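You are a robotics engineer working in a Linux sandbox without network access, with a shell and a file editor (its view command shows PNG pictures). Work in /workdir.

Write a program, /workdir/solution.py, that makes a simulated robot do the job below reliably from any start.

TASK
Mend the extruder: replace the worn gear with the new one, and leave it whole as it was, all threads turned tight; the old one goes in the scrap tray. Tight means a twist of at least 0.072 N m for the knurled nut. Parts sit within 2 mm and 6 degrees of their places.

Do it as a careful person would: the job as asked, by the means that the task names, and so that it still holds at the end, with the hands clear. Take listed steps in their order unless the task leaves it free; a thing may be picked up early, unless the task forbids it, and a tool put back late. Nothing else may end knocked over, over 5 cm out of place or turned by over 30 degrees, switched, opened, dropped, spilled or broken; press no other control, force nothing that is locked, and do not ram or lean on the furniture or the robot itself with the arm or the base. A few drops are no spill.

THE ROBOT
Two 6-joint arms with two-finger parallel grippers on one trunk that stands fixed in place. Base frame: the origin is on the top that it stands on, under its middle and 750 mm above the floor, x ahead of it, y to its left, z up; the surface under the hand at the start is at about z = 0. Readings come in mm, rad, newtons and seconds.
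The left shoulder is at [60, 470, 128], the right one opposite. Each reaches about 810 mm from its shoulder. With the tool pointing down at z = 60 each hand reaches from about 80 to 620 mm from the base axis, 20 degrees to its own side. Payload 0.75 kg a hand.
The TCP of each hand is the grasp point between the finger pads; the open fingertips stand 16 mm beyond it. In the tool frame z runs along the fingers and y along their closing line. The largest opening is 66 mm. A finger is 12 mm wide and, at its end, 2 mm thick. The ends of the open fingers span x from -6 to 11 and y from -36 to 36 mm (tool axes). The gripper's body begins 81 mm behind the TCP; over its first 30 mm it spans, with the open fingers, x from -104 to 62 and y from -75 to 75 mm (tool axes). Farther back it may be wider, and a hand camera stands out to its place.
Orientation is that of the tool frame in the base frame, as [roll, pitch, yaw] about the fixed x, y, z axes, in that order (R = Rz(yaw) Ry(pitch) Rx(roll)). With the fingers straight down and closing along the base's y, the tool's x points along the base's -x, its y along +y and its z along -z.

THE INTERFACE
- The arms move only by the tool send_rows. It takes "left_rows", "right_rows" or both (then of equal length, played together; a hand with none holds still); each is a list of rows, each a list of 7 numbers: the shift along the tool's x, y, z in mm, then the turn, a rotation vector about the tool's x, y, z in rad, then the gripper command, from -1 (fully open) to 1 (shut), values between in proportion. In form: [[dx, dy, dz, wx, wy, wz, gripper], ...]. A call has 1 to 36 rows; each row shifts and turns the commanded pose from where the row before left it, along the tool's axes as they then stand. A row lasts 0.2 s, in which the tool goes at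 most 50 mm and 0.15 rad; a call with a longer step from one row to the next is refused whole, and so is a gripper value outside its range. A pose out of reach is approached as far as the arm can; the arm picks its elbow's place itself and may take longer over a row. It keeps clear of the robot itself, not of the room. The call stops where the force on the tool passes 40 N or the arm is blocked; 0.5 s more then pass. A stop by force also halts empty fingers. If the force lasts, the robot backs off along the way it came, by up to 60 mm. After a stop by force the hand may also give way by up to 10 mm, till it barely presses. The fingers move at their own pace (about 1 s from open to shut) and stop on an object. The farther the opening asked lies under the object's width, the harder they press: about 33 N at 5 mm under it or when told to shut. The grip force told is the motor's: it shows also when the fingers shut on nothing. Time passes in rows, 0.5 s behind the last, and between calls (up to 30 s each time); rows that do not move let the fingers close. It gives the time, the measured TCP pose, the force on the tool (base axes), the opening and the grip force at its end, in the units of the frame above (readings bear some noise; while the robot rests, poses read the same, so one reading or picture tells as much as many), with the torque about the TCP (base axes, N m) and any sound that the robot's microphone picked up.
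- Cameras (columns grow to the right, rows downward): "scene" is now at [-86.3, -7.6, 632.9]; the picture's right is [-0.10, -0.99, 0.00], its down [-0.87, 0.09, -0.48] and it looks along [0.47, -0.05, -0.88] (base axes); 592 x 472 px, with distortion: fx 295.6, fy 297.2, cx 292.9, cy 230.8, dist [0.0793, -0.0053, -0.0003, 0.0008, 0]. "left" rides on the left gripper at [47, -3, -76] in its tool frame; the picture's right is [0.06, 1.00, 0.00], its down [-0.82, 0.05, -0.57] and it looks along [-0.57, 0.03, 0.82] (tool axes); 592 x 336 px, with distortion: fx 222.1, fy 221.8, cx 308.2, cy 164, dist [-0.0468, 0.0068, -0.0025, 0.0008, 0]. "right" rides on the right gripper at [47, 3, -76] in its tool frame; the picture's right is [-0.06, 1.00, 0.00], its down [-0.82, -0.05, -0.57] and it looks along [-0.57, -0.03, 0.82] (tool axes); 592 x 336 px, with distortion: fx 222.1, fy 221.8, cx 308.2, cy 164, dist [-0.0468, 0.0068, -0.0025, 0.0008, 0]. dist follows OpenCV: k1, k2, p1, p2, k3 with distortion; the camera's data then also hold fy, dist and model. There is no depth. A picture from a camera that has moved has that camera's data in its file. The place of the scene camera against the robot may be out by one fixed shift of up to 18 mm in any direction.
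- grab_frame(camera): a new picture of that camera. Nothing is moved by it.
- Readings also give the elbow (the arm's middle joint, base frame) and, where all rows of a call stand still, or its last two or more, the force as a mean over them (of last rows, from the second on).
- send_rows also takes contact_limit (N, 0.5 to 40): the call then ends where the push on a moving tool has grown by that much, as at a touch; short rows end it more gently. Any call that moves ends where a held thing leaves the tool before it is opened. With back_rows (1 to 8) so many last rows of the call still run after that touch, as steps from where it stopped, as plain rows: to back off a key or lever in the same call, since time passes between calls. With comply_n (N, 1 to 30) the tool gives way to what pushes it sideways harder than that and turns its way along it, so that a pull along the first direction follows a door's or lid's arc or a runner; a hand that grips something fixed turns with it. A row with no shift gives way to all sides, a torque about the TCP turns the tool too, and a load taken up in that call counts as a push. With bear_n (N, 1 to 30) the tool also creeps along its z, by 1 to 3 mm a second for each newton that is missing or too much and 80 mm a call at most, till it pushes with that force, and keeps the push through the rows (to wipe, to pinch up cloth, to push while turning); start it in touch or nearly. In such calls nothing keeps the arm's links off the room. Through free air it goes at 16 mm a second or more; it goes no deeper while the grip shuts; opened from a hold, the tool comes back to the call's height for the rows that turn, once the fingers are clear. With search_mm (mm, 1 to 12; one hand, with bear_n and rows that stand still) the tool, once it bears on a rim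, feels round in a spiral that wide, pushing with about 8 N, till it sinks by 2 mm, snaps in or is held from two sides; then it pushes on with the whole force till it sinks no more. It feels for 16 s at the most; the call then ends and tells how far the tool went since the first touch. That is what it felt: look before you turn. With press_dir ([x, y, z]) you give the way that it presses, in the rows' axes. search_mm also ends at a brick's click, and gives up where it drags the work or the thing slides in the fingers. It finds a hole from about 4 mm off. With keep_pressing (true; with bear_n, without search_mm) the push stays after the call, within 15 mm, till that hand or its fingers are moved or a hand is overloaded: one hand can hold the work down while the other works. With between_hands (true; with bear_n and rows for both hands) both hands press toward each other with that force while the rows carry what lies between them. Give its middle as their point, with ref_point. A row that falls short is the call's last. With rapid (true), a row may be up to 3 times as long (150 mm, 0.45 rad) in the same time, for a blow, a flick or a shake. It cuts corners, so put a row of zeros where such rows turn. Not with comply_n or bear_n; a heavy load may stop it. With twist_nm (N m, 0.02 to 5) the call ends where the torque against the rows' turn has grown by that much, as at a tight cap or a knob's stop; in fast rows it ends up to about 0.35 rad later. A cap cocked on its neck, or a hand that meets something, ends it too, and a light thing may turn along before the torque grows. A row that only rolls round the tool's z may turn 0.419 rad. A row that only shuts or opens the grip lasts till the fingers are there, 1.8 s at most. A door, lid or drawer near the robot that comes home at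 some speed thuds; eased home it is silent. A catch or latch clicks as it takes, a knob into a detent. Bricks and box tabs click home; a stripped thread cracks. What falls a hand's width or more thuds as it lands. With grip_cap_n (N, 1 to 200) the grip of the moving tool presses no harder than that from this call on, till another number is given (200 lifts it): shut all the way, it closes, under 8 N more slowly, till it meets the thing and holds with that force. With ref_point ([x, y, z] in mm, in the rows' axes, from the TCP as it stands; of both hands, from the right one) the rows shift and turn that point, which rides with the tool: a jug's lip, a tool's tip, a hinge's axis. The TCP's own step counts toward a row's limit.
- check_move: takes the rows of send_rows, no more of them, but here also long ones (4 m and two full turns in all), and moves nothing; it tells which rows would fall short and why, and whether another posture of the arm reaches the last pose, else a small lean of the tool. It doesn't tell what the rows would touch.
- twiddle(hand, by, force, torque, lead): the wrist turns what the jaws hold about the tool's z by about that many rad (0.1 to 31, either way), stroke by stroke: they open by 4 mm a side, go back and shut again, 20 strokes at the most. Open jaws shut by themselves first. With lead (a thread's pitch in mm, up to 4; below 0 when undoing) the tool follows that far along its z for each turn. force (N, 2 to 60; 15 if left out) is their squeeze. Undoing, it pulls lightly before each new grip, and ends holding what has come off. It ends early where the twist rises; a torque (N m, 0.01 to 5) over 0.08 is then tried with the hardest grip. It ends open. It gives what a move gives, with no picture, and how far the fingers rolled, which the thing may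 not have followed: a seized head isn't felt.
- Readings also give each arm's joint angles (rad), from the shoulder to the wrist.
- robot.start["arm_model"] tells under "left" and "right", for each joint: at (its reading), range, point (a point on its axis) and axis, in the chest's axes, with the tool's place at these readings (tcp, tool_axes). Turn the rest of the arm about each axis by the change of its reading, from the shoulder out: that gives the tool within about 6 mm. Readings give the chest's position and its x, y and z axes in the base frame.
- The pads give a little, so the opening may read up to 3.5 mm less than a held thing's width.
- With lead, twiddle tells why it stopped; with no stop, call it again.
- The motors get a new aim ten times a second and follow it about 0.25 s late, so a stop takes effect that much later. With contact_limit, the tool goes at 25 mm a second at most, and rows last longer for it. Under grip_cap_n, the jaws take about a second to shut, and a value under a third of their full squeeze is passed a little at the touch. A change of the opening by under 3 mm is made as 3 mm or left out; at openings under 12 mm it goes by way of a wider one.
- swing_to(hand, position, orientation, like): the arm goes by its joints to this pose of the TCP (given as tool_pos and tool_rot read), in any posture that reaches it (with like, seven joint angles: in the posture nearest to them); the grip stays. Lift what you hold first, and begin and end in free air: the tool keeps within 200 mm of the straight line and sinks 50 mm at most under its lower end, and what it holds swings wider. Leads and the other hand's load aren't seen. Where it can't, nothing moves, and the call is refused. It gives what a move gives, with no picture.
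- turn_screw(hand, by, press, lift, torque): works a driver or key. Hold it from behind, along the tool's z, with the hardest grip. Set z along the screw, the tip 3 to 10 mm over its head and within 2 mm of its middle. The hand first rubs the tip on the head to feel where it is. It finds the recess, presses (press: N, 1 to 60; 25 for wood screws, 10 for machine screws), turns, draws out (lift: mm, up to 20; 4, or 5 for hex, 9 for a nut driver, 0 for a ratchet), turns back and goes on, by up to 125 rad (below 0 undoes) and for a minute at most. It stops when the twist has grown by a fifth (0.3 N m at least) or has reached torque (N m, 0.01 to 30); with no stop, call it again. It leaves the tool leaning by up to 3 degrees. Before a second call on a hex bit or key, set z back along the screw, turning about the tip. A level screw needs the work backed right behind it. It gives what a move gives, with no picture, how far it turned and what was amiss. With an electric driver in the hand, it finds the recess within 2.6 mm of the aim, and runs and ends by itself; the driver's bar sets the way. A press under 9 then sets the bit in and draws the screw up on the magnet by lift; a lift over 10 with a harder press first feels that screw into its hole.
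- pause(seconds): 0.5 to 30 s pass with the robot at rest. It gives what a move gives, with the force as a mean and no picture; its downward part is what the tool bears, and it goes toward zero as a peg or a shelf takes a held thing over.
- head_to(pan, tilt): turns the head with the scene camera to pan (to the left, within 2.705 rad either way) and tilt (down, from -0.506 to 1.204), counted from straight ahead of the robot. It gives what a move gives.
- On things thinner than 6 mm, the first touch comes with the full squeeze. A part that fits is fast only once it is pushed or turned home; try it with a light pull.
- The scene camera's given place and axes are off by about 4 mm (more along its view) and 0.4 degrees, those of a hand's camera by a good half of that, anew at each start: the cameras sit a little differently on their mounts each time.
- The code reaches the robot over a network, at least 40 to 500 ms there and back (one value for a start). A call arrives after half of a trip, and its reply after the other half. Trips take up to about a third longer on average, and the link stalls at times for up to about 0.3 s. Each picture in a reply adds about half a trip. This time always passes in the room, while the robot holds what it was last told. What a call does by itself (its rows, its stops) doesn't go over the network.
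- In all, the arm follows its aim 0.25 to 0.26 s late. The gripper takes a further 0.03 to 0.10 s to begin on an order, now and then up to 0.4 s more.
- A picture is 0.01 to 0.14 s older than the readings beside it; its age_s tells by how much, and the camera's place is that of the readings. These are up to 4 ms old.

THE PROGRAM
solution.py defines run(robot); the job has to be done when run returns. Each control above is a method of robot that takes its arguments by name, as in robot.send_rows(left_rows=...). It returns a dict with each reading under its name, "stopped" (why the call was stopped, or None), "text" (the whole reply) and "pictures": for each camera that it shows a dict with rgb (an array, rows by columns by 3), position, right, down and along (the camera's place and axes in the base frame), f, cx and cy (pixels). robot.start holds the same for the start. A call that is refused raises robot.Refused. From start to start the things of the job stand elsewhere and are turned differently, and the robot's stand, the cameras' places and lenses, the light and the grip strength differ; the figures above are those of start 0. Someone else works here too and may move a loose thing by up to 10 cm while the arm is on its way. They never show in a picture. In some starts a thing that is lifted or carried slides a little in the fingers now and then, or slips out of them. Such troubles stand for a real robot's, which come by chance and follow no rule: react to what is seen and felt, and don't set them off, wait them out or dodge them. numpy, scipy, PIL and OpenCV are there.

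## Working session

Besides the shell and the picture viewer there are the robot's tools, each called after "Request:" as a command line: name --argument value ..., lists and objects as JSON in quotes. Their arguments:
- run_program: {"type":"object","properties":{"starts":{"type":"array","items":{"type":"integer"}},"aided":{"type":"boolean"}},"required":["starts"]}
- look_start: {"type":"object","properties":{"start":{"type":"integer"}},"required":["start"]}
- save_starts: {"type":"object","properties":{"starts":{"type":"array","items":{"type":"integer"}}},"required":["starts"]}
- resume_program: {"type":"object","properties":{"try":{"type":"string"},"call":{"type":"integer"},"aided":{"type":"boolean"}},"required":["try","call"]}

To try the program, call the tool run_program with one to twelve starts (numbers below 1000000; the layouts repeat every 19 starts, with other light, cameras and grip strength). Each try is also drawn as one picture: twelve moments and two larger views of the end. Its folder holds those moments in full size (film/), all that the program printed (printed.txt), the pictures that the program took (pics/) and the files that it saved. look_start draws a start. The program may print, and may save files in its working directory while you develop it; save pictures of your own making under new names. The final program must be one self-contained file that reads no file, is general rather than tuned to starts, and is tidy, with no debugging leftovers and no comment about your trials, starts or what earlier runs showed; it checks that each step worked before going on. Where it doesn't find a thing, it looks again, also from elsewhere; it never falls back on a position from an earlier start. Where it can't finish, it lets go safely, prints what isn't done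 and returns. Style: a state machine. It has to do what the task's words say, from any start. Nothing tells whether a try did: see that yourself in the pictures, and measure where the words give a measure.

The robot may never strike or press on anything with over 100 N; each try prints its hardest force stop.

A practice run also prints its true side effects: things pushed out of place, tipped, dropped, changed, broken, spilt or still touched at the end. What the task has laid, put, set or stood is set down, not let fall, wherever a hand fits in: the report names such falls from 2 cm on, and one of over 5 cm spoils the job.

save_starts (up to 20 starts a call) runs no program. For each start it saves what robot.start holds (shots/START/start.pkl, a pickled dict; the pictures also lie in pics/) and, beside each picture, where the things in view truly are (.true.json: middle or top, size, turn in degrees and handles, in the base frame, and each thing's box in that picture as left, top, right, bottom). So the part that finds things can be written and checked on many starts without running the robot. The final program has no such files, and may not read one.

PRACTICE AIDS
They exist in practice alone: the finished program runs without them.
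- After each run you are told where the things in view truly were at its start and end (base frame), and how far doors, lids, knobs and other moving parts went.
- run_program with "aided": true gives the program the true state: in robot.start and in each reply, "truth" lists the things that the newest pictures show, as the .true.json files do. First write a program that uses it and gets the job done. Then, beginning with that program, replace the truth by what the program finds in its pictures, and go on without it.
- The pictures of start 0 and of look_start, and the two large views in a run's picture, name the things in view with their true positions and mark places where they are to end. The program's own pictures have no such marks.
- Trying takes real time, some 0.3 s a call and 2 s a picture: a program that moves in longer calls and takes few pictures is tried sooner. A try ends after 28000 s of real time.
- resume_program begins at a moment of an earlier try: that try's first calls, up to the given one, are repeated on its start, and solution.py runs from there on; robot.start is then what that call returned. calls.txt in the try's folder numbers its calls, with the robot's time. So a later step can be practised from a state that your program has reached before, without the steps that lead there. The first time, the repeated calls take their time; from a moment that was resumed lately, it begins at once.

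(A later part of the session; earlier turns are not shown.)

```bash
cd /workdir; cat src/a_head.py src/b_shapes.py src/c_view.py
```

```text
"""Mends the extruder: the worn gear is swapped for the new one and goes in the scrap tray.

The job is a state machine (class Job). Each state looks, acts, checks the outcome and names
the next state. Things are found by fitting small solid models to the edges in a picture.
Lengths are in mm, angles in rad, and a pose is a 4 x 4 matrix in the base frame.
"""
from collections import Counter
from contextlib import suppress

import cv2
import numpy as np
from scipy.optimize import least_squares
from scipy.spatial import ConvexHull
from scipy.spatial.transform import Rotation


class Trouble(Exception):
    """A step did not work out; the state that it belongs to may be tried again."""


class Slipped(Trouble):
    """The part has left the fingers."""


# ---------------------------------------------------------------- poses

def turn(vector):
    return Rotation.from_rotvec(vector).as_matrix()


def rotvec(R):
    return Rotation.from_matrix(R).as_rotvec()


def pose(R=np.eye(3), p=(0, 0, 0)):
    T = np.eye(4)
    T[:3, :3], T[:3, 3] = R, p
    return T


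def upright(p, yaw=0.0):
    return pose(turn([0, 0, yaw]), p)


def shift(x=0.0, y=0.0, z=0.0):
    return pose(p=(x, y, z))


def inv(T):
    return pose(T[:3, :3].T, -T[:3, :3].T @ T[:3, 3])


def app(T, points):
    return np.asarray(points) @ T[:3, :3].T + T[:3, 3]


def yaw_of(T):
    return np.arctan2(-T[0, 1], T[1, 1])


def wrap(angle):
    return (angle + np.pi) % (2 * np.pi) - np.pi


def unit(vectors):
    return vectors / np.maximum(np.linalg.norm(vectors, axis=-1, keepdims=True), 1e-9)


def apart(a, b):
    """Distance of two points on the bench."""
    return float(np.hypot(a[0] - b[0], a[1] - b[1]))


def nudged(T, x, centre):
    """T turned by x[:3] about its own point centre, and shifted by x[3:] along its own axes."""
    R = turn(x[:3])
    return T @ pose(R, x[3:] + centre - R @ centre)


def robust_fit(residuals, x, weights, spread, reach):
    """Gauss-Newton steps on six pose numbers; spread is their prior, reach the search range in px."""
    for _ in range(3):
        r = residuals(x)
        J = np.array([(residuals(x + d) - r) / d.sum() for d in np.diag([1e-4] * 3 + [1e-2] * 3)]).T
        w = weights / (1 + (5 * r / reach) ** 2) / (reach / 3) ** 2
        x = x - np.linalg.solve(J.T @ (w[:, None] * J) + np.diag(spread ** -2.0), J.T @ (w * r) + x / spread ** 2)
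    return x


# ---------------------------------------------------------------- shapes

class Solid:
    """An upright convex prism or cylinder. Paint 'any' hides things, but gives no edges itself."""

    def __init__(self, paint, z0, z1, outline=None, disc=None, wall=None, weight=1.0):
        self.paint, self.wall, self.weight = paint, wall or paint, weight
        self.z0, self.z1, self.disc = z0, z1, disc
        if disc is not None:
            a = np.arange(20) * np.pi / 10
            outline = np.array(disc[:2]) + 1.006 * disc[2] * np.c_[np.cos(a), np.sin(a)]
        self.outline = np.array(outline, float)
        along = unit(np.roll(self.outline, -1, 0) - self.outline)
        out = np.c_[along[:, 1], -along[:, 0]]
        walls = np.c_[out, np.zeros(len(out)), -(out * self.outline).sum(1)]
        self.planes = np.vstack([walls, [0, 0, 1, -z1], [0, 0, -1, z0]])
        self.corners = np.vstack([np.c_[self.outline, np.full(len(out), z)] for z in (z0, z1)])

    def edges(self, eye):
        """Points on the edges as seen from eye, and the edges' directions there."""
        points, directions, lines = [], [], []
        if self.disc is None:
            uprights = self.outline
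            for a, b in zip(self.outline, np.roll(self.outline, -1, 0)):
                lines += [(np.r_[a, z], np.r_[b, z]) for z in (self.z0, self.z1)]
        else:
            middle, radius = np.array(self.disc[:2], float), self.disc[2]
            a = np.linspace(0, 2 * np.pi, int(10 + 3 * radius), endpoint=False)
            for z in (self.z0, self.z1):
                points.append(np.c_[middle + radius * np.c_[np.cos(a), np.sin(a)], z + 0 * a])
                directions.append(np.c_[-np.sin(a), np.cos(a), 0 * a])
            d = eye[:2] - middle
            a = np.arctan2(d[1], d[0]) + np.array([1, -1]) * np.arccos(radius / max(np.hypot(*d), radius))
            uprights = middle + radius * np.c_[np.cos(a), np.sin(a)]
        lines += [(np.r_[u, self.z0], np.r_[u, self.z1]) for u in uprights]
        for a, b in lines:
            n = max(1, int(np.linalg.norm(b - a) / 2.2))
            points.append(np.linspace(a, b, n + 2)[1:-1])
            directions.append(np.tile(unit(b - a), (n, 1)))
        return np.vstack(points), np.vstack(directions)


class Hull:
    """The convex body round some corners."""

    def __init__(self, corners):
        self.corners, self.planes = corners, ConvexHull(corners).equations


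def box(x0, x1, y0, y1, cut=0.0):
    if not cut:
        return [[x0, y0], [x1, y0], [x1, y1], [x0, y1]]
    return [[x0 + cut, y0], [x1 - cut, y0], [x1, y0 + cut], [x1, y1 - cut],
            [x1 - cut, y1], [x0 + cut, y1], [x0, y1 - cut], [x0, y0 + cut]]


def square(half, cut):
    return box(-half, half, -half, half, cut)


# The extruder's frame stands on the bench under the shaft, x along the foot's long side.
STUDS = (np.array([15.5, 15.5]), np.array([-15.5, -15.5]))
FOOT_TOP = 10.3
PLATE_TOP = 53.3
STUD_TIP = 91.0
SHAFT_TIP = 81.0
GEAR_SEAT = 54.0
COVER_SEAT = 73.2
NUT_SEAT = 82.2
THREAD_LENGTH = 4.5
THREAD_PITCH = 0.8
TRAY_FLOOR = 4.0


def spot_on(paint, z, x, y, radius, weight=1.0):
    return Solid(paint, z - 0.1, z + 0.05, disc=(x, y, radius), weight=weight)


def nut_shape(x=0.0, y=0.0, z=0.0):
    return [Solid('dark', z, z + 14.3, disc=(x, y, 8.5)), spot_on('ring', z + 14.3, x, y, 4.3)]


def new_gear_shape(x=0.0, y=0.0, z=0.0):
    return [Solid('brass', z + 0.5, z + 18, disc=(x, y, 8.87), wall='sheen'),
            spot_on('hole', z + 18, x, y, 2.7), spot_on('hole', z + 0.55, x, y, 2.7)]


def worn_gear_shape(x=0.0, y=0.0, z=0.0):
    return [Solid('grey', z + 6, z + 18, disc=(x, y, 8.9)),
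            Solid('bright', z + 2.5, z + 6, disc=(x, y, 9.3), weight=0.5),
            Solid('grey', z, z + 2.5, disc=(x, y, 8.9), weight=0.5),
            spot_on('bore', z + 18, x, y, 3.0), spot_on('bore', z + 0.05, x, y, 3.0)]


def cover_shape(x=0.0, y=0.0, z=0.0):
    plate = Solid('red', z + 0.3, z + 8.8, np.array(square(20.9, 2)) + [x, y])
    return [plate] + [spot_on('hole', z + 8.8, x + u, y + v, 2.7, 0.3) for u, v in ((0, 0), *STUDS)]


def body_shape():
    """The extruder without the parts that come off."""
    solids = [Solid('steel', 0, FOOT_TOP, box(-45, 45, -35, 35), wall='shade', weight=0.5),
              Solid('steel', FOOT_TOP, 18, square(26, 1.5), weight=0),
              Solid('steel', 18, 50.5, square(21, 4), weight=0),
              Solid('red', 50.5, PLATE_TOP, square(20.9, 1.8)),
              Solid('red', 55.8, 61.5, box(-43.2, -5.8, 22, 28.1), weight=0.5),
              Solid('bright', 56, 61, disc=(-3, 17, 6.45), weight=0.5),
              Solid('any', PLATE_TOP, 62, box(-33, -15, 3, 13), weight=0),
              Solid('any', PLATE_TOP, SHAFT_TIP, disc=(0, 0, 3.2), weight=0)]
    for x, y in STUDS:
        solids += [Solid('red', PLATE_TOP, COVER_SEAT, disc=(x, y, 4.05)),
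                   Solid('bright', COVER_SEAT, STUD_TIP - 1, disc=(x, y, 2.5), weight=0.5)]
    return solids


NEW_GEAR_FACE = [spot_on('brass', 18, 0, 0, 9.15)]      # on its shaft, its wall mirrors the plate and does not show
SCRAP_SHAPE = [Solid('red', 0, 20, box(-50, 50, -45, 45, 3))]


def first_hits(solids, eye, rays):
    """For the rays eye + t * ray: the face met first (2k: top of solid k, 2k + 1: its wall, -1: none), and t."""
    face, depth = np.full(len(rays), -1), np.full(len(rays), np.inf)
    for k, solid in enumerate(solids):
        slope = rays @ solid.planes[:, :3].T
        slope[np.abs(slope) < 1e-9] = 1e-9
        t = -(solid.planes[:, :3] @ eye + solid.planes[:, 3]) / slope
        entries = np.where(slope < 0, t, 0)
        enter, leave = entries.max(1), np.where(slope > 0, t, np.inf).min(1)
        hit = (enter < leave) & (enter < depth)
        face[hit], depth[hit] = 2 * k + (entries[hit, -2] < enter[hit]), enter[hit]
    return face, depth


def distance_to(solids, points):
    """About how far the nearest of the points stays from the solids."""
    return min((points @ solid.planes[:, :3].T + solid.planes[:, 3]).max(1).min() for solid in solids)


# ---------------------------------------------------------------- pictures

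# The open part of the bench lies between its front edge, the row of equipment and the arms' feet.
BENCH_FRONT, BACK_ROW, BENCH_SIDE = -60, 300, 370

# The direction in RGB along which a paint stands out; where two meet, the later one counts.
TINTS = {paint: unit(np.array(tint, float)) for paint, tint in (
    ('bore', (-1, -1, -1)), ('dark', (-2, -1, 0)), ('ring', (2, 1, -1)), ('brass', (8, 3, -10)), ('red', (2, -1, -1)))}

# How far a fit may stray from its guess: turns about x, y, z, then shifts.
FREE = np.array([0.1, 0.1, 1, 50, 50, 50])
LEVEL = np.array([0.004, 0.004, 1, 50, 50, 0.6])
STANDING = np.array([0.003, 0.003, 1, 50, 50, 2.0])


def ramp(values, low, high):
    return np.clip((values - low) / (high - low), 0, 1).astype(np.float32)


def slopes(change, tints):
    """How strong colour changes are across borders: along the tint where a border has one."""
    return np.where(tints.any(-1), (change * tints).sum(-1), np.linalg.norm(change, axis=-1))


def bench_grid(step, z=0.0, beyond=0):
    """Points all over the open part of the bench, and so far beyond it at the back and twice that at the sides."""
    side = BENCH_SIDE + 2 * beyond
    x, y = np.mgrid[BENCH_FRONT:BACK_ROW + beyond:step, -side:side:step]
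    return np.stack([x, y, z + 0 * x], -1).astype(float)


class View:
    """A picture and the pose of its camera; balance is the gain on each colour that makes the bench grey."""

    def __init__(self, picture, camera, balance=None):
        self.picture, self.camera = picture, camera
        self.size = np.array(picture['rgb'].shape[1::-1])
        self.hidden = np.zeros(picture['rgb'].shape[:2], np.uint8)
        self.balance = self.bench_balance() if balance is None else balance
        self.rgb = np.float32(picture['rgb'] * self.balance)
        r, g, b = self.rgb.transpose(2, 0, 1)
        light = self.rgb.max(2) / np.percentile(self.rgb.max(2), 75)
        red = ramp((r - g - np.abs(g - b)) / (r + 25), 0.2, 0.35)
        dark = ramp(light, 0.7, 0.5) * (1 - red)
        brass = ramp((g - b) / (g + 25), 0.1, 0.22) * ramp(r / (g + 1), 0.88, 0.97) * ramp(light, 0.35, 0.5) * (1 - red)
        green = ramp((g - np.maximum(r, b)) / (g + 25), 0.08, 0.16)
        grey = ramp(light, 0.9, 0.7) * (1 - red) * (1 - green)
        self.like = {'red': red, 'dark': dark, 'grey': grey, 'brass': brass, 'ring': brass, 'green': green}

    def bench_balance(self):
        colours = self.sample(self.picture['rgb'], self.project(bench_grid(10))).reshape(-1, 3)
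        value = colours.max(1)
        pale = colours[(value > 70) & (colours.min(1) > 0.6 * value)]
        bench = np.median(pale, 0) if len(pale) > 50 else np.ones(3)
        return bench[1] / bench

    def project(self, points, T=np.eye(4)):
        """Pixels of points that are given in the frame T."""
        pic, P = self.picture, app(inv(self.camera) @ T, points)
        x, y = (np.clip(P[..., k] / np.maximum(P[..., 2], 1), -2.5, 2.5) for k in (0, 1))
        k1, k2, p1, p2, k3 = pic['dist']
        r = x * x + y * y
        gain = 1 + r * (k1 + r * (k2 + r * k3))
        return np.stack([pic['f'] * (x * gain + 2 * p1 * x * y + p2 * (r + 2 * x * x)) + pic['cx'],
                         pic['fy'] * (y * gain + p1 * (r + 2 * y * y) + 2 * p2 * x * y) + pic['cy']], -1)

    def point_at(self, pixel, z):
        """The point at height z that shows at this pixel."""
        pic = self.picture
        K = np.array([[pic['f'], 0, pic['cx']], [0, pic['fy'], pic['cy']], [0, 0, 1]])
        flat = cv2.undistortPoints(np.array([[pixel]], float), K, np.array(pic['dist'], float)).ravel()
        ray = self.camera[:3, :3] @ np.r_[flat, 1]
        return self.camera[:3, 3] + ray * (z - self.camera[2, 3]) / ray[2]

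    def sample(self, image, pixels, beyond=0.0):
        pixels = pixels.astype(np.float32)
        return cv2.remap(image, pixels[..., 0], pixels[..., 1], cv2.INTER_LINEAR, borderValue=(beyond,) * 3)

    def fill(self, image, points, T, value):
        hull = cv2.convexHull(np.int32(self.project(points, T) * 8))
        cv2.fillConvexPoly(image, hull, value, cv2.LINE_8, 3)

    def hide(self, points, T):
        """Leaves out of all fits what lies behind the hull of these points."""
        self.fill(self.hidden, points, T, 1)

    def patches(self, paint, z, smallest, largest):
        """Middles of the patches of a paint at height z over the open bench, the largest first; areas in mm^2."""
        grid = bench_grid(2, z)
        seen = self.sample(self.like[paint] * (1 - self.hidden), self.project(grid))
        seen = cv2.morphologyEx(np.uint8(seen > 0.35), cv2.MORPH_CLOSE, np.ones((3, 3), np.uint8))
        count, labels, stats, _ = cv2.connectedComponentsWithStats(seen)
        areas = 4 * stats[:, cv2.CC_STAT_AREA]
        return [grid[labels == k].mean(0) * [1, 1, 0] for k in sorted(range(1, count), key=lambda k: -areas[k])
                if smallest < areas[k] < largest]

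    def changes(self, earlier):
        """The points on the bench where a small thing has come since an earlier view from the same place."""
        now, then = (np.log(cv2.GaussianBlur(np.float32(view.picture['rgb']), (0, 0), 1) + 25)
                     for view in (self, earlier))
        gain = now - then - np.median(now - then, (0, 1))
        darker_or_tinted = np.maximum(gain.max(2) - 2 * gain.min(2), 0) * (gain.min(2) < 0.1)
        grid = bench_grid(3, 8, 40)
        seen = self.sample(darker_or_tinted * (1 - (self.hidden | earlier.hidden)), self.project(grid))
        seen = cv2.GaussianBlur(seen, (0, 0), 1.5) - cv2.GaussianBlur(seen, (0, 0), 8)
        return list(grid[(seen > 0.12) & (seen == cv2.dilate(seen, np.ones((11, 11), np.uint8)))])

    def free_room(self):
        """Points on the bench, how far the bare bench or tray floor runs on round each, and which are on the tray."""
        grid = bench_grid(2)
        pixels = self.project(grid)
        shade = np.log(cv2.GaussianBlur(self.sample(self.rgb, pixels), (0, 0), 1) + 20)
        rough = np.hypot(*np.gradient(shade, axis=(0, 1))).max(2)
        other = self.like['red'] + self.like['brass'] + self.hidden
        bare = (rough < 0.045) & (self.sample(other, pixels) < 0.5) & (shade.max(2) > np.median(shade.max(2)) - 0.6)
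        room = 2 * cv2.distanceTransform(np.pad(np.uint8(bare), 1), cv2.DIST_L2, 5)[1:-1, 1:-1]
        return grid, room, self.sample(self.like['green'], pixels) > 0.5

    def is_on_tray(self, p, radius):
        a = np.arange(12) * np.pi / 6
        ring = p + radius * np.c_[np.cos(a), np.sin(a), 0 * a]
        return self.sample(self.like['green'] + self.like['red'], self.project(ring[None])).mean() > 0.5

    def roughness(self, T, radius, heights):
        """How finely striped the near side of a cylinder is at these heights."""
        eye = app(inv(T), self.camera[:3, 3])
        a = np.arctan2(eye[1], eye[0]) + np.linspace(-1, 1, 24)
        wall = np.array([np.c_[radius * np.cos(a), radius * np.sin(a), z + 0 * a] for z in heights])
        return np.abs(np.diff(np.log(self.sample(self.rgb, self.project(wall, T)).mean((0, 2)) + 5), 2)).mean()

    def borders(self, solids, T):
        """The model's visible borders between two paints: points, pixels, normals, tints and weights."""
        eye = app(inv(T), self.camera[:3, 3])
        edges = [solid.edges(eye) for solid in solids]
        owner = np.concatenate([[k] * len(points) for k, (points, _) in enumerate(edges)])
        P, along = (np.vstack(column) for column in zip(*edges))
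        rays, pixels = P - eye, self.project(P, T)
        distance, across = np.linalg.norm(rays, axis=1), np.cross(along, rays)
        weights = np.array([solid.weight for solid in solids])[owner]
        column, row = np.clip(pixels, 0, self.size - 1).astype(int).T
        keep = ((pixels > 4) & (pixels < self.size - 5)).all(1) & (self.hidden[row, column] == 0)
        keep &= (weights > 0) & (np.linalg.norm(across, axis=1) > 0.15 * distance)
        P, along, rays, pixels, distance, across, weights, owner = (
            a[keep] for a in (P, along, rays, pixels, distance, unit(across), weights, owner))
        paints = np.array([paint for solid in solids for paint in (solid.paint, solid.wall)] + ['ground'])
        keep, own, sides = np.ones(len(P), bool), np.zeros(len(P), bool), []
        for sign in (1, -1):
            near, t = first_hits(solids, eye, rays + sign * 0.15 * across)
            far, _ = first_hits(solids, eye, rays + sign * across * (1.5 * distance / self.picture['f'])[:, None])
            is_own = near // 2 == owner
            keep &= (t - 1) * distance > -2.5 - 3 * is_own
            keep &= (paints[near] == paints[far]) | (paints[near] == 'shade')
            own |= is_own
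            sides.append(paints[near])
        sides = np.array(sides)
        keep &= own & (sides[0] != sides[1]) & (sides != 'any').all(0) & ~np.isin(sides, ['shade', 'ground']).all(0)
        tints = np.zeros((len(P), 3))
        for paint, tint in TINTS.items():
            tints[sides[0] == paint], tints[sides[1] == paint] = tint, -tint
        normals = unit(self.project(P + 0.1 * along, T) - pixels)[:, ::-1] * [1, -1]
        normals *= np.sign(((self.project(P + 0.1 * across, T) - pixels) * normals).sum(1))[:, None]
        return P[keep], pixels[keep], normals[keep], tints[keep], weights[keep]

    def edges_near(self, pixels, normals, tints, reach):
        """The best edge along each normal within reach px, and its strength from 0 to 1."""
        s = np.arange(-reach - 1, reach + 1.01, 0.5)
        profile = 0
        for aside in (-0.8, 0, 0.8):
            at = (pixels + aside * normals[:, ::-1] * [-1, 1])[:, None] + s[:, None] * normals[:, None]
            at = at.astype(np.float32)
            profile += cv2.remap(self.rgb, at[..., 0], at[..., 1], cv2.INTER_CUBIC, borderMode=cv2.BORDER_REPLICATE) / 3
        slope = slopes(profile[:, 2:] - profile[:, :-2], tints[:, None])
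        before, here, after, s = slope[:, :-2], slope[:, 1:-1], slope[:, 2:], s[2:-2]
        peak = (here >= after) & (here > before) & (here > 4)
        merit = peak * np.sqrt(np.clip(here, 0, 80)) * np.exp(-0.5 * (s / (0.8 * reach)) ** 2)
        best, found = (np.arange(len(pixels)), merit.argmax(1)), merit.max(1) > 0
        bend = np.minimum(before[best] - 2 * here[best] + after[best], -1e-6)
        offset = np.where(found, s[best[1]] + 0.25 * (before[best] - after[best]) / bend, 0)
        return pixels + offset[:, None] * normals, found * np.sqrt(np.clip(here[best] / 25, 0, 1))

    def fit(self, solids, guess, spread, axes=np.eye(3)):
        """The pose near guess at which the model lies on the picture's edges, and the share of it that does."""
        centre, local = np.array([0, 0, max(solid.z1 for solid in solids) - 10]), guess[:3, :3].T @ axes

        def moved(x):
            return nudged(guess, np.r_[local @ x[:3], local @ x[3:]], centre)

        x, T = np.zeros(6), guess
        for reach in (6, 4, 3, 2, 2):
            P, pixels, normals, tints, weights = self.borders(solids, T)
            if len(P) < 12:
                return guess, 0.0
            seen, strength = self.edges_near(pixels, normals, tints, reach)

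            def residuals(x):
                return ((self.project(P, moved(x)) - seen) * normals).sum(1)

            x = robust_fit(residuals, x, strength * weights, spread, reach)
            T = moved(x)
        return T, float(weights[(strength > 0) & (np.abs(residuals(x)) < 0.8)].sum() / weights.sum())

    def likeness(self, solids, T):
        """How surely a small part shows at T (1 and more is sure), and the count of its edges.

        A bright colour speaks for a part. A dull one may be a shadow's, so its edges have to be crisp.
        """
        _, pixels, normals, tints, weights = self.borders(solids, T)
        if weights.sum() < 25:
            return 0.0, 0
        seen, strength = self.edges_near(pixels, normals, tints, 2)
        is_near = np.linalg.norm(seen - pixels, axis=1) < 0.8
        inside = np.zeros_like(self.hidden)
        self.fill(inside, solids[0].corners, T, 1)
        around = cv2.dilate(inside, np.ones((9, 9), np.uint8)) - cv2.dilate(inside, np.ones((3, 3), np.uint8))
        paint = solids[0].paint
        within, without = (cv2.mean(self.like[paint], mask & (1 - self.hidden))[0] for mask in (inside, around))
        if paint in ('red', 'brass'):
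            return np.average(is_near * strength ** 2, weights=weights) + (within - without) / 2, weights.sum()
        narrow, wide = (self.steps(self.rgb, seen[None], s * normals, tints)[0] for s in (0.7, 3.5))
        is_crisp = is_near & (narrow > np.clip(0.42 * wide, 8, 28))
        return 0.2 + np.average(is_crisp, weights=weights) + (within - without) / 4, weights.sum()

    def steps(self, image, pixels, across, tints):
        """How strongly the colour changes from one side of each pixel to the other; 0 where that is not seen."""
        ahead, behind = (self.sample(image, pixels + sign * across, np.nan) for sign in (1, -1))
        return np.nan_to_num(slopes(ahead - behind, tints))

    def snap(self, solids, guess, radius):
        """The guess, shifted over the bench by up to radius to where its borders meet the sharpest edges."""
        _, pixels, normals, tints, weights = self.borders(solids, guess)
        if len(pixels) < 12:
            return guess
        middle = app(guess, solids[0].corners.mean(0))
        reach = min(int(radius * self.picture['f'] / np.linalg.norm(middle - self.camera[:3, 3])) + 1, 60)
        shifts = np.mgrid[-reach:reach + 1, -reach:reach + 1].reshape(2, -1).T
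        shown = np.where(self.hidden[..., None], np.float32(np.nan), self.rgb)
        steps = self.steps(shown, pixels + shifts[:, None], 0.7 * normals, tints)
        best = shifts[(np.clip(steps, 0, 25) @ weights).argmax()]
        return pose(p=self.point_at(self.project(middle) + best, middle[2]) - middle) @ guess

    def match(self, solids, guess, radius, count=1):
        """The places within radius of guess where the model's colours show best: (merit, pose) each."""
        paints = sorted({solid.paint for solid in solids} & set(self.like))
        labels = np.zeros(self.rgb.shape[:2], np.uint8)
        for solid in sorted(solids, key=lambda solid: solid.z1):
            self.fill(labels, solid.corners, guess, paints.index(solid.paint) + 1 if solid.paint in paints else 0)
        if not labels.any():
            return []
        top = app(guess, [0, 0, max(solid.z1 for solid in solids if solid.paint in paints)])
        scale = self.picture['f'] / np.linalg.norm(top - self.camera[:3, 3])
        reach, rim = int(radius * scale) + 2, np.ones((2 * int(4 * scale) + 3,) * 2, np.uint8)
        x, y, w, h = cv2.boundingRect(cv2.dilate(labels, rim))
        merit, total = np.zeros((2 * reach + 1,) * 2, np.float32), 0
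        for k, paint in enumerate(paints):
            inside = np.uint8(labels[y:y + h, x:x + w] == k + 1)
            around = cv2.dilate(inside, rim) - inside
            if inside.any() and around.any():
                stencil = np.float32(inside / inside.sum() - around / around.sum())
                seen = np.pad(self.like[paint] * (1 - self.hidden), reach)[y:y + h + 2 * reach, x:x + w + 2 * reach]
                weight = np.sqrt(inside.sum()) * (0.5 if paint == 'dark' else 1)
                merit += weight * cv2.matchTemplate(seen, stencil, cv2.TM_CCORR)
                total += weight
        places = []
        for _ in range(count):
            _, best, _, at = cv2.minMaxLoc(merit / max(total, 1))
            there = self.point_at(self.project(top) + at - reach, top[2])
            places.append((best, pose(p=there - top) @ guess))
            cv2.circle(merit, at, len(rim), 0, -1)
        return places

    def find(self, solids, guesses, radius, spread, tries=4):
        """The best fit of the model within radius of any of the guesses: pose and share."""
        count = -(-tries // len(guesses)) if radius > 25 else 1
        places = sorted((place for guess in guesses for place in self.match(solids, guess, radius, count)),
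                        key=lambda place: -place[0])
        best = guesses[0], 0.0
        for merit, T in places[:tries]:
            if merit > 0.2:
                for _, closer in self.match(solids, T, 8):
                    best = max(best, self.fit(solids, closer, spread), key=lambda fit: fit[1])
        return best


def surest(views, solids, guesses, is_possible=lambda middle: True):
    """Fits a small part near each guess (pose, radius, least likeness). The pose that is borne out best, or None."""
    best, most = None, 0
    for guess, radius, least in guesses:
        fits = [view.fit(solids, view.snap(solids, guess, radius), STANDING)[0] for view in views]
        likeness, edges = np.array([view.likeness(solids, T) for view, T in zip(views, fits)]).T
        middles, surplus = [app(T, solids[0].corners.mean(0)) for T in fits], np.maximum(likeness - least + 0.2, 0)
        first = (surplus * edges).argmax()
        surplus *= [apart(middle, middles[first]) < 5 for middle in middles]
        if surplus.mean() > 0.2 and surplus @ edges > most and is_possible(middles[first]):
            best, most = fits[first], surplus @ edges
    return best
```

```bash
cd /workdir; sed -n 1,520p src/e_job.py
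```

```text
# ---------------------------------------------------------------- the job

GOOD_FIT, FAIR_FIT = 0.65, 0.55                             # shares of a model's edges that the picture bears out
LIKE_ENOUGH = 0.8                                           # the likeness at which a small part counts as seen
HOLD_SPREAD = np.array([0.004, 0.04, 0.004, 3, 0.4, 2])     # how a part may lie in the fingers, in the tool's axes
SEAT_SPREAD = np.array([0.003, 0.003, 0.003, 0.2, 0.2, 3])  # and how on its shaft or studs
POST_GRIP = 66                                              # the height at which the left hand holds a post
POST_LEAN = np.radians(70)
STROKE_GAP = 28
DRAG = 0.12                                                 # how far the extruder turns along with the tightening
SEATED_TWIST, TIGHT_TWISTS = 0.05, (0.12, 0.1)              # N m; the stop comes some 0.02 before the nut has them
MOST_VISITS, MOST_TROUBLES = 30, 8                          # in any one state


class Part:
    """A part that comes off. Its frame is under its middle; the TCP takes it grip above that."""

    def __init__(self, name, shape, width, grip, seat, tip, yaws):
        self.name, self.shape, self.width, self.grip = name, shape, width, grip
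        self.seat, self.tip = np.array(seat), tip       # its place on the extruder, and the top of what it goes over
        self.yaws = yaws                                # headings, in the extruder's frame, in which the fingers fit
        self.middle = np.array([0, 0, shape()[0].z1 / 2])
        self.is_round, self.must_stand = width < 20, True
        self.mounted = self.tight = self.is_upset = False
        self.lift = 0.0                                 # how far it is above its seat while mounted
        self.pose = None                                # how it lies while loose
        self.place = None                               # where it was last, while it is missing

    def mount(self, lift):
        self.mounted, self.is_upset, self.lift = True, False, lift if lift > 1.5 else 0.0

    def lose(self, place, is_upset=True):
        self.mounted, self.tight, self.pose, self.place = False, False, None, place
        self.is_upset |= is_upset

    def stances(self, p):
        """The poses in which it can stand at p; once it is upset, also those in which it can lie there."""
        yaws = [turn([0, 0, a]) for a in np.arange(12) * np.pi / 12]
        turns = [np.eye(3)] if self.is_round else yaws
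        if self.is_round and self.is_upset:
            turns += [turn([np.pi, 0, 0])] + [R @ R @ turn([0, np.pi / 2, 0]) for R in yaws]
        return [pose(R, p + (self.middle if R[2, 2] ** 2 > 0.5 else [0, 0, self.width / 2]) - R @ self.middle)
                for R in turns]

    def corners(self):
        return np.vstack([solid.corners for solid in self.shape()])

    def is_tipped(self):
        return bool(self.pose[2, 2] < 0.99)

    def floor(self, T):
        """The height of what it rests on in the pose T."""
        return app(T, self.corners())[:, 2].min()

    def is_taken_low(self, T):
        """True if the fingers, in the tool pose T, take it from right down on what it rests on."""
        return T[2, 2] > -0.99 or self.is_tipped() or not self.is_round

    def grips(self):
        """The tool poses that take it as it lies, each with the width that the fingers meet."""
        R, middle = self.pose[:3, :3], app(self.pose, self.middle)
        height = middle[2] - self.floor(self.pose)
        if abs(R[2, 2]) > 0.7:
            lines = [(R @ [np.cos(a), np.sin(a), 0], self.width) for a in (ALL_ROUND if self.is_round else self.yaws)]
        else:
            lines = [(sign * line, width) for sign in (1, -1)
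                     for line, width in ((np.cross(R[:, 2], [0, 0, 1]), self.width), (R[:, 2], 2 * self.middle[2]))]
        for line, width in lines:
            y = unit(line * [1, 1, 0])
            x = np.cross([0, 0, 1], y)
            for lean, aside in [(lean, 0) for lean in LEANS] + [(0, -6), (0, 6)] * self.is_tipped():
                axes = np.c_[x, y, np.cross(x, y)] @ turn([0, -lean, 0])
                inside = [2, 0, self.grip - self.middle[2]]
                if self.is_taken_low(axes):
                    inside = [3.6 + aside, 0, 16 - (height - 5 * abs(np.sin(lean))) / np.cos(lean)]
                yield pose(axes, middle - axes @ inside), width

    def righting(self, hold):
        """The lean of the hand with which the held part is put down, and how far from upright that leaves it."""
        tilt = np.arctan2(-hold[0, 2], -hold[2, 2]) if abs(hold[1, 2]) < 0.7 else np.pi / 2
        lean = np.clip(tilt, LEANS[0], LEANS[-1])
        helps = abs(tilt - lean) < 0.2 or self.must_stand and abs(abs(tilt) - np.pi / 2) > 0.3
        return helps * lean, tilt - helps * lean


class Job:
    def __init__(self, robot):
        self.robot = robot
        self.mishaps = (Trouble, robot.Refused, cv2.error, np.linalg.LinAlgError)
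        self.right, self.left = self.arms = Arm(robot, 'right'), Arm(robot, 'left')
        self.right.other, self.left.other = self.left, self.right
        between_posts = np.radians([45, 225, 33, 57, 213, 237])
        self.nuts = [Part('knurled nut', nut_shape, 18, 21, [*stud, NUT_SEAT], STUD_TIP, ALL_ROUND) for stud in STUDS]
        self.cover = Part('cover', cover_shape, 42, 17.7, [0, 0, COVER_SEAT], STUD_TIP, np.arange(4) * np.pi / 2)
        self.worn = Part('worn gear', worn_gear_shape, 18, 25.5, [0, 0, GEAR_SEAT], SHAFT_TIP, between_posts)
        self.new = Part('new gear', new_gear_shape, 18, 25.5, [0, 0, GEAR_SEAT], SHAFT_TIP, between_posts)
        self.parts = [*self.nuts, self.cover, self.worn, self.new]
        for part in self.parts[:4]:
            part.mounted = True
        self.worn.must_stand = False
        self.frame = self.scrap = self.holding = self.first_view = None
        self.first_yaw = 0.0
        self.scene_error = np.zeros(3)
        self.checked = False
        self.changes, self.dead_ends, self.failed_grips = [], [], []
        self.visits, self.troubles = Counter(), Counter()

    # ---- what is where

    def missing(self):
        return [part for part in self.parts
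                if not part.mounted and part.pose is None and all(arm.part is not part for arm in self.arms)]

    def loose(self):
        return [part for part in self.parts if part.pose is not None]

    def awkward(self):
        """The loose parts that have tipped over, or lie on or next to the extruder."""
        return [part for part in self.loose()
                if part.must_stand and part.is_tipped() or apart(part.pose[:3, 3], self.frame[:3, 3]) < 80]

    def topmost(self):
        """The mounted parts that nothing covers."""
        layers = self.nuts, [self.cover], [self.worn, self.new]
        return next(filter(None, ([part for part in layer if part.mounted] for layer in layers)), [])

    def pose_of(self, part):
        return self.frame @ shift(*part.seat) @ shift(z=part.lift) if part.mounted else part.pose

    def is_scrapped(self):
        gear = self.worn
        return gear.pose is not None and np.abs(app(inv(self.scrap) @ gear.pose, gear.middle)[:2]).max() < 40

    def roomy_side(self):
        """A point on the bench, well away from the extruder, where a hand can lean."""
        return np.array([160, self.frame[1, 3] + 150])

    # ---- looking

    def scene(self):
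        picture = self.robot.grab_frame(camera='scene')['pictures']['scene']
        axes = turn(rotvec(np.array([picture['right'], picture['down'], picture['along']]).T))
        view = View(picture, pose(axes, picture['position'] - self.scene_error))
        for arm in self.arms:
            arm.hide_in(view)
        return view

    def bench_view(self):
        """The scene with the hands stood back and the extruder left out."""
        self.stand_both_back()
        view = self.scene()
        for solid in self.extruder_shape(*self.parts):
            view.hide(solid.corners * [1.1, 1.1, 1], self.frame)
        return view

    def extruder_shape(self, *others):
        solids = body_shape()
        for part in self.parts:
            if part.mounted or part in others:
                solids += part.shape(*(part.seat + [0, 0, part.lift]))
        return solids

    def extruder_shapes(self):
        """How the extruder may look: a missing cover may have fallen back on it."""
        return [self.extruder_shape()] + [self.extruder_shape(self.cover)] * (self.cover in self.missing())

    def set_frame(self, T):
        top = app(T, [0, 0, 80])
        self.frame = upright(top - [0, 0, 80], yaw_of(T))
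        self.right.posts['extruder'] = self.left.posts['extruder'] = (top, 40, 112)

    def overviews(self):
        """Pictures of the bench from ever new places: the scene camera's, then the hands' from high up."""
        self.stand_both_back()
        yield self.scene(), LEVEL
        for arm in self.arms:
            p = np.array([LANE, 230 * arm.sign, 230])
            for aside in (0, 2, -2):
                arm.travel(hand(p, arm.bearing(p) + aside))
                yield arm.look(), FREE
            self.stand_back(arm)

    def find_large(self, name, shapes, z, smallest, largest):
        """The rough pose of a thing that shows a red patch of this size at height z."""
        for view, spread in self.overviews():
            fits = [view.find(shape, [upright(p, yaw) for yaw in np.arange(36) * np.pi / 18], 25, spread)
                    for p in view.patches('red', z, smallest, largest) for shape in shapes]
            T, share = max(fits, key=lambda fit: fit[1], default=(None, 0))
            if share > FAIR_FIT:
                return upright([*T[:2, 3], 0], yaw_of(T))
        raise Trouble(f'the {name} is nowhere to be seen')

    def survey(self, arm, shape, guess, height):
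        """Looks at a thing from many sides, which sets the arm's offsets and its camera's place. Returns its pose."""
        top, T, views, sightings = np.array([0, 0, height]), guess, [], []
        low, span = arm.sweep(app(guess, top + [0, 0, 60]), 13)
        for share, ahead, aside, up in ((0.5, -20, 0, 85), (0.5, 0, 0, 55), (0.25, -10, 35, 60), (0, 0, 0, 55),
                                        (0.25, -10, -35, 60), (0.5, -45, 0, 65), (0.75, 0, 20, 55), (1, -10, 0, 55)):
            heading = low + share * span
            p = app(T, top) + turn([0, 0, heading]) @ [ahead, aside, up + max(70 - height, 0)]
            target = max((hand(p - [back, 0, 0], heading) for back in (0, 15, 30, 45)),
                         key=lambda target: min(arm.room(target), 10))
            if views and arm.room(target) < 10:
                continue
            arm.travel(target)
            arm.droop += 0.7 * (arm.q - arm.aim)
            views.append(arm.look())
            seen, fit = views[-1].find(shape, [T], 15, FREE) if sightings else (T, 0)
            if fit < GOOD_FIT:
                seen, fit = views[-1].find(shape, [T @ upright([0, 0, 0], a) for a in np.arange(-3, 4) * 0.1], 70, FREE)
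            if fit > GOOD_FIT:
                T = seen
                sightings.append((views[-1], seen))
        if len(sightings) < 5:
            raise Trouble(f'the {arm.side} hand gets too few good views')
        arm.balance = np.median([view.balance for view in views], 0)
        arm.fit_eye(views)
        return arm.fit_offsets(sightings, top, yaw_of(guess))

    def measure_hold(self, arm, view):
        """Sees how the part lies in the fingers, and hides it from other fits in this view."""
        tool, shape = arm.tool(), arm.part.shape()
        T, share = view.fit(shape, tool @ arm.hold, HOLD_SPREAD, tool[:3, :3])
        if share < GOOD_FIT:
            slides = [nudged(np.eye(4), np.array([0, pitch, 0, x, 0, z]), PAD) @ arm.hold
                      for pitch in (0, -0.15, 0.15) for x in (0, -4, 4) for z in (0, 4, 8)]
            fits = [view.fit(shape, tool @ hold, HOLD_SPREAD, tool[:3, :3]) for hold in slides]
            T, share = max([(T, share + 0.15), *fits], key=lambda fit: fit[1])
        if share > FAIR_FIT:
            arm.hold = inv(tool) @ T
        view.hide(arm.part.corners() * [1.1, 1.1, 1], tool @ arm.hold)

    def glance(self):
        """Looks at the extruder from where the right hand is. Returns the view, or None if it does not show."""
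        arm, shapes = self.right, self.extruder_shapes()
        view = arm.look()
        if arm.part:
            self.measure_hold(arm, view)
        if self.holding:
            view.hide(BOTH_FINGERS, self.at_post(self.frame, *self.holding))
        guess = upright([*self.frame[:2, 3], 0], yaw_of(self.frame))
        fits = [view.fit(shape, guess, LEVEL) for shape in shapes]
        fits += [view.find(shape, [guess], 12, LEVEL) for shape in shapes]
        if max(share for _, share in fits) < GOOD_FIT:
            guesses = [guess @ upright([0, 0, 0], a) for a in np.arange(-6, 7) * 0.1]
            fits += [view.find(shape, guesses, 25, LEVEL) for shape in shapes]
        T, share = max(fits, key=lambda fit: fit[1])
        if share < FAIR_FIT:
            return None
        self.set_frame(T)
        return view

    def inspect(self, over):
        """Looks at the extruder from the tool pose over(), which depends on where the extruder stands."""
        for _ in range(3):
            before = self.frame
            self.right.travel(over())
            view = self.glance()
            if view is None:
                raise Trouble('the extruder is not where it was')
            if apart(self.frame[:3, 3], before[:3, 3]) < 5:
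                return view
        raise Trouble('the extruder does not stay put')

    def lift_seen(self, part):
        """Looks for the part on its shaft or studs, from up to three sides: how far above its seat, or None."""
        over = [*part.seat[:2], max(part.seat[2], COVER_SEAT) + 55]
        shape, spread, least = part.shape(), SEAT_SPREAD, GOOD_FIT
        if part is self.new:
            shape, spread, least = NEW_GEAR_FACE, SEAT_SPREAD + [0, 0, 0, 0.5, 0.5, 0], FAIR_FIT
        low, span = self.right.sweep(app(self.frame, over), 14)
        for heading in (low + span / 2, low, low + span):
            view = self.inspect(lambda: hand(app(self.frame, over), heading) @ shift(x=8))
            seat = self.frame @ shift(*part.seat)
            T, share = max((view.fit(shape, seat @ shift(z=lift), spread)
                            for lift in np.arange(0, part.tip - part.seat[2] - 3, 2.5)), key=lambda fit: fit[1])
            x, y, lift = app(inv(seat), T[:3, 3])
            if share > least and np.hypot(x, y) < 2 and lift > -2.5:
                return lift
        return None

    def sight_tray(self):
        """Looks at the scrap tray from above with the left hand."""
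        arm = self.left
        arm.travel(arm.facing(app(self.scrap, [0, 0, 90])))
        T, share = arm.look().find(SCRAP_SHAPE, [self.scrap], 15, STANDING)
        self.scrap = T if share > FAIR_FIT else None
        if self.scrap is None:
            raise Trouble('the scrap tray is not where it was')

    def viewpoint(self, arm, p, z, former=()):
        """The tool pose at height z that shows p best, from another side than the former views. None if none does."""
        shape, choices = self.extruder_shape(), []
        for heading in ALL_ROUND:
            for back in range(0, 161, 20):
                T = hand([*p[:2], z], heading) @ shift(x=back)
                T[2, 3] = max(z, CRUISE) if apart(T[:3, 3], self.frame[:3, 3]) < 80 else z
                if arm.reaches(T[:3, 3]) and arm.room(T) > 15:
                    eye, aim = app(inv(self.frame), [(T @ arm.eye)[:3, 3], p])
                    is_hidden = first_hits(shape, eye, (aim - eye)[None])[1][0] < 0.95
                    turns = [abs(wrap(heading - yaw_of(view.camera @ inv(arm.eye)))) for view in former]
                    choices.append((arm.merit(T) - back + 40 * min([1.5, *turns]) - 100 * is_hidden, T))
                    break
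        return max(choices, key=lambda choice: choice[0], default=(0, None))[1]

    def look_closely(self, arm, p, former=()):
        """A view of a loose part whose middle is at p."""
        T = self.viewpoint(arm, p, p[2] + 50, former)
        if T is None:
            raise Trouble(f'the {arm.side} hand has no room for a look')
        arm.travel(T)
        return arm.look()

    def hide_others(self, view, part):
        """Leaves out of the view the known parts that could be taken for this one."""
        for other in self.loose() + [other for other in self.topmost() if other.is_round]:
            if other is not part:
                view.hide(other.corners() * [1.1, 1.1, 1], self.pose_of(other))

    def spot(self, arm, part):
        """Looks at a loose part from close by, and notes its pose."""
        misses = []
        for _ in range(4):
            p = app(part.pose, part.middle)
            view = self.look_closely(arm, p, misses)
            self.hide_others(view, part)
            T = surest([view], part.shape(), [(part.pose, 6, LIKE_ENOUGH - 0.2), (part.pose, 25, LIKE_ENOUGH - 0.08)])
            if T is not None:
                part.pose = T
                if apart(app(T, part.middle), p) < 6:
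                    return
            elif misses:
                break
            else:
                misses.append(view)
        part.lose(p, False)
        raise Trouble(f'the {part.name} is not where it was')

    def likely_places(self, part):
        """Where a part may be: on the spares tray, at a change, where it was, where its colour is, anywhere."""
        def nearest(places):
            return sorted(places, key=lambda p: apart(p, self.frame[:3, 3] if part.place is None else part.place))

        view = self.bench_view()
        self.changes = view.changes(self.first_view)
        changed = nearest(filter(self.is_unclaimed, self.changes))
        blobs = view.match(part.shape()[:1], upright([120, 0, 0]), 400, 150)
        coloured = list(filter(self.is_unclaimed, (app(T, part.middle) for merit, T in blobs if merit > 0.05)))
        round_extruder = nearest(app(self.frame, np.c_[box(-55, 55, -45, 45), np.full(4, 9)]))
        trays = view.patches('green', TRAY_FLOOR, 8000, 25000)
        first = trays if part.place is None else [*changed[:4], part.place, *round_extruder]
        return [*first, *coloured[:8], *changed, *nearest(bench_grid(100).reshape(-1, 3) + [50, 20, 9])]

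    def has_changed(self, p):
        return any(apart(p, there) < 20 for there in self.changes)

    def is_unclaimed(self, p):
        """True if a part can rest at p, nothing known is there, and it was no dead end twice."""
        is_open = BENCH_FRONT < p[0] < BACK_ROW - 15 and abs(p[1]) < BENCH_SIDE and apart(p, MAST) > 55
        can_rest = apart(p, self.frame[:3, 3]) < 27 if p[2] > PLATE_TOP else is_open or self.has_changed(p)
        if not can_rest or sum(apart(p, there) < 10 for there in self.dead_ends) > 1:
            return False
        things = [(self.extruder_shape(), self.frame, 1)] + [(part.shape(), part.pose, 4) for part in self.loose()]
        return all(distance_to(shape, app(inv(T), [p])) > margin for shape, T, margin in things)

    def leads(self, view, part, near):
        """Where the part may stand, and how far off: on the extruder, at the place itself, where its colour shows."""
        def floor(p):
            is_on_foot = (np.abs(app(inv(self.frame), p)[:2]) < [45, 35]).all()
            return FOOT_TOP if is_on_foot else TRAY_FLOOR * view.is_on_tray(p, 0.8 * part.width)

        near = near * [1, 1, 0]
        if part.is_upset and apart(near, self.frame[:3, 3]) < 70:
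            top = STUD_TIP if part is self.cover else NUT_SEAT if self.cover.mounted else PLATE_TOP
            yield app(self.frame, [0, 0, top]), 28
        if self.is_unclaimed(near + [0, 0, floor(near)] + part.middle):
            yield near + [0, 0, floor(near)], 25
        for merit, T in view.match(part.shape()[:1], upright(near), 100, 4):
            p = view.point_at(view.project(app(T, part.middle)), floor(T[:3, 3]) + part.middle[2])
            if merit > 0.15 and self.is_unclaimed(p):
                yield p - part.middle, 13

    def recognise(self, views, part, leads):
        """The pose in which the part shows at one of the leads, however it lies. None if it does not."""
        for view in views:
            self.hide_others(view, part)
        least = LIKE_ENOUGH - 0.1 * (part.is_upset or len(views) > 1)
        guesses = [(T, radius, least - 0.08 * self.has_changed(p)) for p, radius in leads for T in part.stances(p)]
        return surest(views, part.shape(), guesses, self.is_unclaimed)

    def identify(self, part, T):
        """Looks from close by, if need be from several sides, whether the part is at about T, and how it lies."""
        p, views = app(T, part.middle), []
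        arm = self.arm_for(p)
        for count in (3,) if part.is_upset else (1, 3):
            while len(views) < count:
                views.append(self.look_closely(arm, p, views))
            part.pose = self.recognise(views, part, [(np.r_[p[:2], part.floor(T)], 10)])
            if part.pose is not None:
                break
        if part is self.new and part.is_upset and part.pose is not None:
            shape = part.shape()
            fits = [view.fit(shape, part.pose, STANDING)[0] for view in views]
            teeth, hub = (np.prod([view.roughness(T, 8.8, np.arange(4) + z) for view, T in zip(views, fits)])
                          for z in (2, 12))
            if hub > teeth:
                part.pose = nudged(part.pose, np.array([np.pi, 0, 0, 0, 0, 0]), part.middle)

    def free_places(self, part, near, arms):
        """Bare places for the part at which these arms have room, the ones close to near first."""
        grid, room, on_tray = (a[::4, ::4] for a in self.scene().free_room())
        grid[..., 2] = TRAY_FLOOR * on_tray
        usable = (room > part.width / 2 + 18) & (grid[..., 0] > 10 + 60 * part.is_upset)
        cost = np.linalg.norm(grid[..., :2] - near[:2], axis=2) - np.minimum(room, 50)
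        cost += 100 * on_tray * (len(arms) == 1)
        others = [other.pose[:3, 3] for other in self.loose() if other is not part]
        places = [p for p in grid[usable][np.argsort(cost[usable])] if apart(p, self.frame[:3, 3]) > 85
                  and all(apart(p, other) > 60 for other in others) and all(arm.reaches(p) for arm in arms)]
        return (p for need in (25, 10) for p in places
                if all(arm.room(arm.facing(p + [0, 0, part.grip])) > need for arm in arms))

    # ---- handling

    def at_seat(self, part, yaw, up=0.0):
        """The tool pose that holds the part so far above its seat."""
        return hand(app(self.frame, part.seat + [0, 0, part.grip + up]), yaw_of(self.frame) + yaw)

    def best_yaw(self, part):
        return yaw_of(self.right.best([self.at_seat(part, yaw) for yaw in part.yaws])) - yaw_of(self.frame)

    def take(self, arm, part, T, width=None):
        """Shuts the fingers on the part, whose pose is T."""
        arm.shut(width or part.width)
        hold = inv(arm.tool()) @ T
        askew = np.arctan2(-hold[1, 0], hold[1, 1])
        hold = hold @ upright([0, 0, 0], askew if part.is_round else wrap(4 * askew) / 4)
        arm.part, arm.hold, part.pose = part, shift(y=-app(hold, part.middle)[1]) @ hold, None

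    def choose_grip(self, arm, part, room_later):
        """The grip that keeps clear of other things, has room now and later, and helps to bring the part upright.

        Returns the tool's pose, the width that the fingers meet, and their opening.
        """
        things = [(other.shape(), other.pose) for other in self.loose() if other is not part]
        things.append((self.extruder_shape(), self.frame))
        edges = np.vstack([app(T, solid.edges(np.array([99, 0, 0]))[0]) for shape, T in things for solid in shape])

        def clearance(T, hulls):
            corners = app(T, np.vstack([hull.corners for hull in hulls]))
            return min(distance_to(hulls, app(inv(T), edges)),
                       *(distance_to(shape, app(inv(where), corners)) for shape, where in things))

        grips = []
        for T, width in part.grips():
            ease = min(arm.ease(G, snug=True) for G in (T, T @ shift(z=-35)))
            if ease < 0:
                continue
            hold, ease = inv(T) @ part.pose, min(ease, 35, room_later(yaw_of(T) - yaw_of(part.pose)))
            merit = ease + 8 * min(ease - 10, 0) + 0.6 * np.clip(arm.room(T), -25, 25) - 2 * arm.winding(T)
            merit -= 60 * part.must_stand * abs(part.righting(hold)[1])
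            merit -= (100 if part.is_tipped() else 800) * (1 + T[2, 2])
            merit -= 20 * abs(hold[1, 2]) + 3 * abs(app(hold, part.middle)[0] - 3)
            merit -= 80 * sum(apart(T[:3, 3], G[:3, 3]) < 15 and abs(T[:3, 1] @ G[:3, 1]) > 0.8
                              for G in self.failed_grips)
            for play in (18, 7):
                free = clearance(shift(z=3) @ T, hand_hulls(width, width + play))
                grips.append((merit + play + 40 * min(free, 2.5), T, width, width + play))
        if not grips:
            raise Trouble(f'the hand cannot get at the {part.name}')
        return max(grips, key=lambda grip: grip[0])[1:]

    def pick_up(self, arm, part, room_later=lambda yaw: np.inf):
        arm.open(part.width + 18)
        self.spot(arm, part)
        target, width, gap = self.choose_grip(arm, part, room_later)
        place = app(part.pose, part.middle)
        try:
            arm.open(gap)
            arm.travel(target @ shift(z=-35))
            if part.is_tipped() or gap < part.width + 18:
                T = surest([arm.look()], part.shape(), [(part.pose, 4, LIKE_ENOUGH)])
                if T is not None:
                    target, part.pose = pose(p=app(T, part.middle) - app(part.pose, part.middle)) @ target, T
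            above = shift(z=6 * part.is_taken_low(target)) @ target
            arm.settle(above @ shift(z=-14), min(1.5, (gap - width) / 10))
            arm.settle(above, 0.8, 4)
            if part.is_taken_low(target):
                arm.glide(-9, 1.5)
                arm.relax()
            self.take(arm, part, part.pose, width)
            if not arm.glide(9, 3):
                raise Trouble(f'what was taken for the {part.name} is fast')
        except Trouble:
            arm.part = None
            part.lose(place)
            self.failed_grips.append(target)
            if arm.gap < 5:
                self.dead_ends.append(place)
            raise
        arm.rise(target[2, 3] + 25)

    def fetch(self, arm, part, **options):
        """Gets a loose part into this hand; from beyond its reach the other hand brings it over."""
        if apart(part.pose[:3, 3], arm.shoulder) > REACH:
            self.stand_both_back()
            places = self.free_places(part, np.array([190, 0]), self.arms)
            self.pick_up(arm.other, part)
            self.put_down(arm.other, places)
            if part.pose is None:
                raise Trouble(f'the {part.name} may have rolled')
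        self.stand_back(arm.other)
        self.pick_up(arm, part, **options)
        if part.must_stand and arm.hold[2, 2] > -0.95:
            raise Trouble(f'the {part.name} is not upright in the fingers')

    def put_down(self, arm, places):
        """Stands the held part on the first place with room. Held too far aslant, it is left to tip onto a face."""
        part = arm.part

        def over(z, heading):
```

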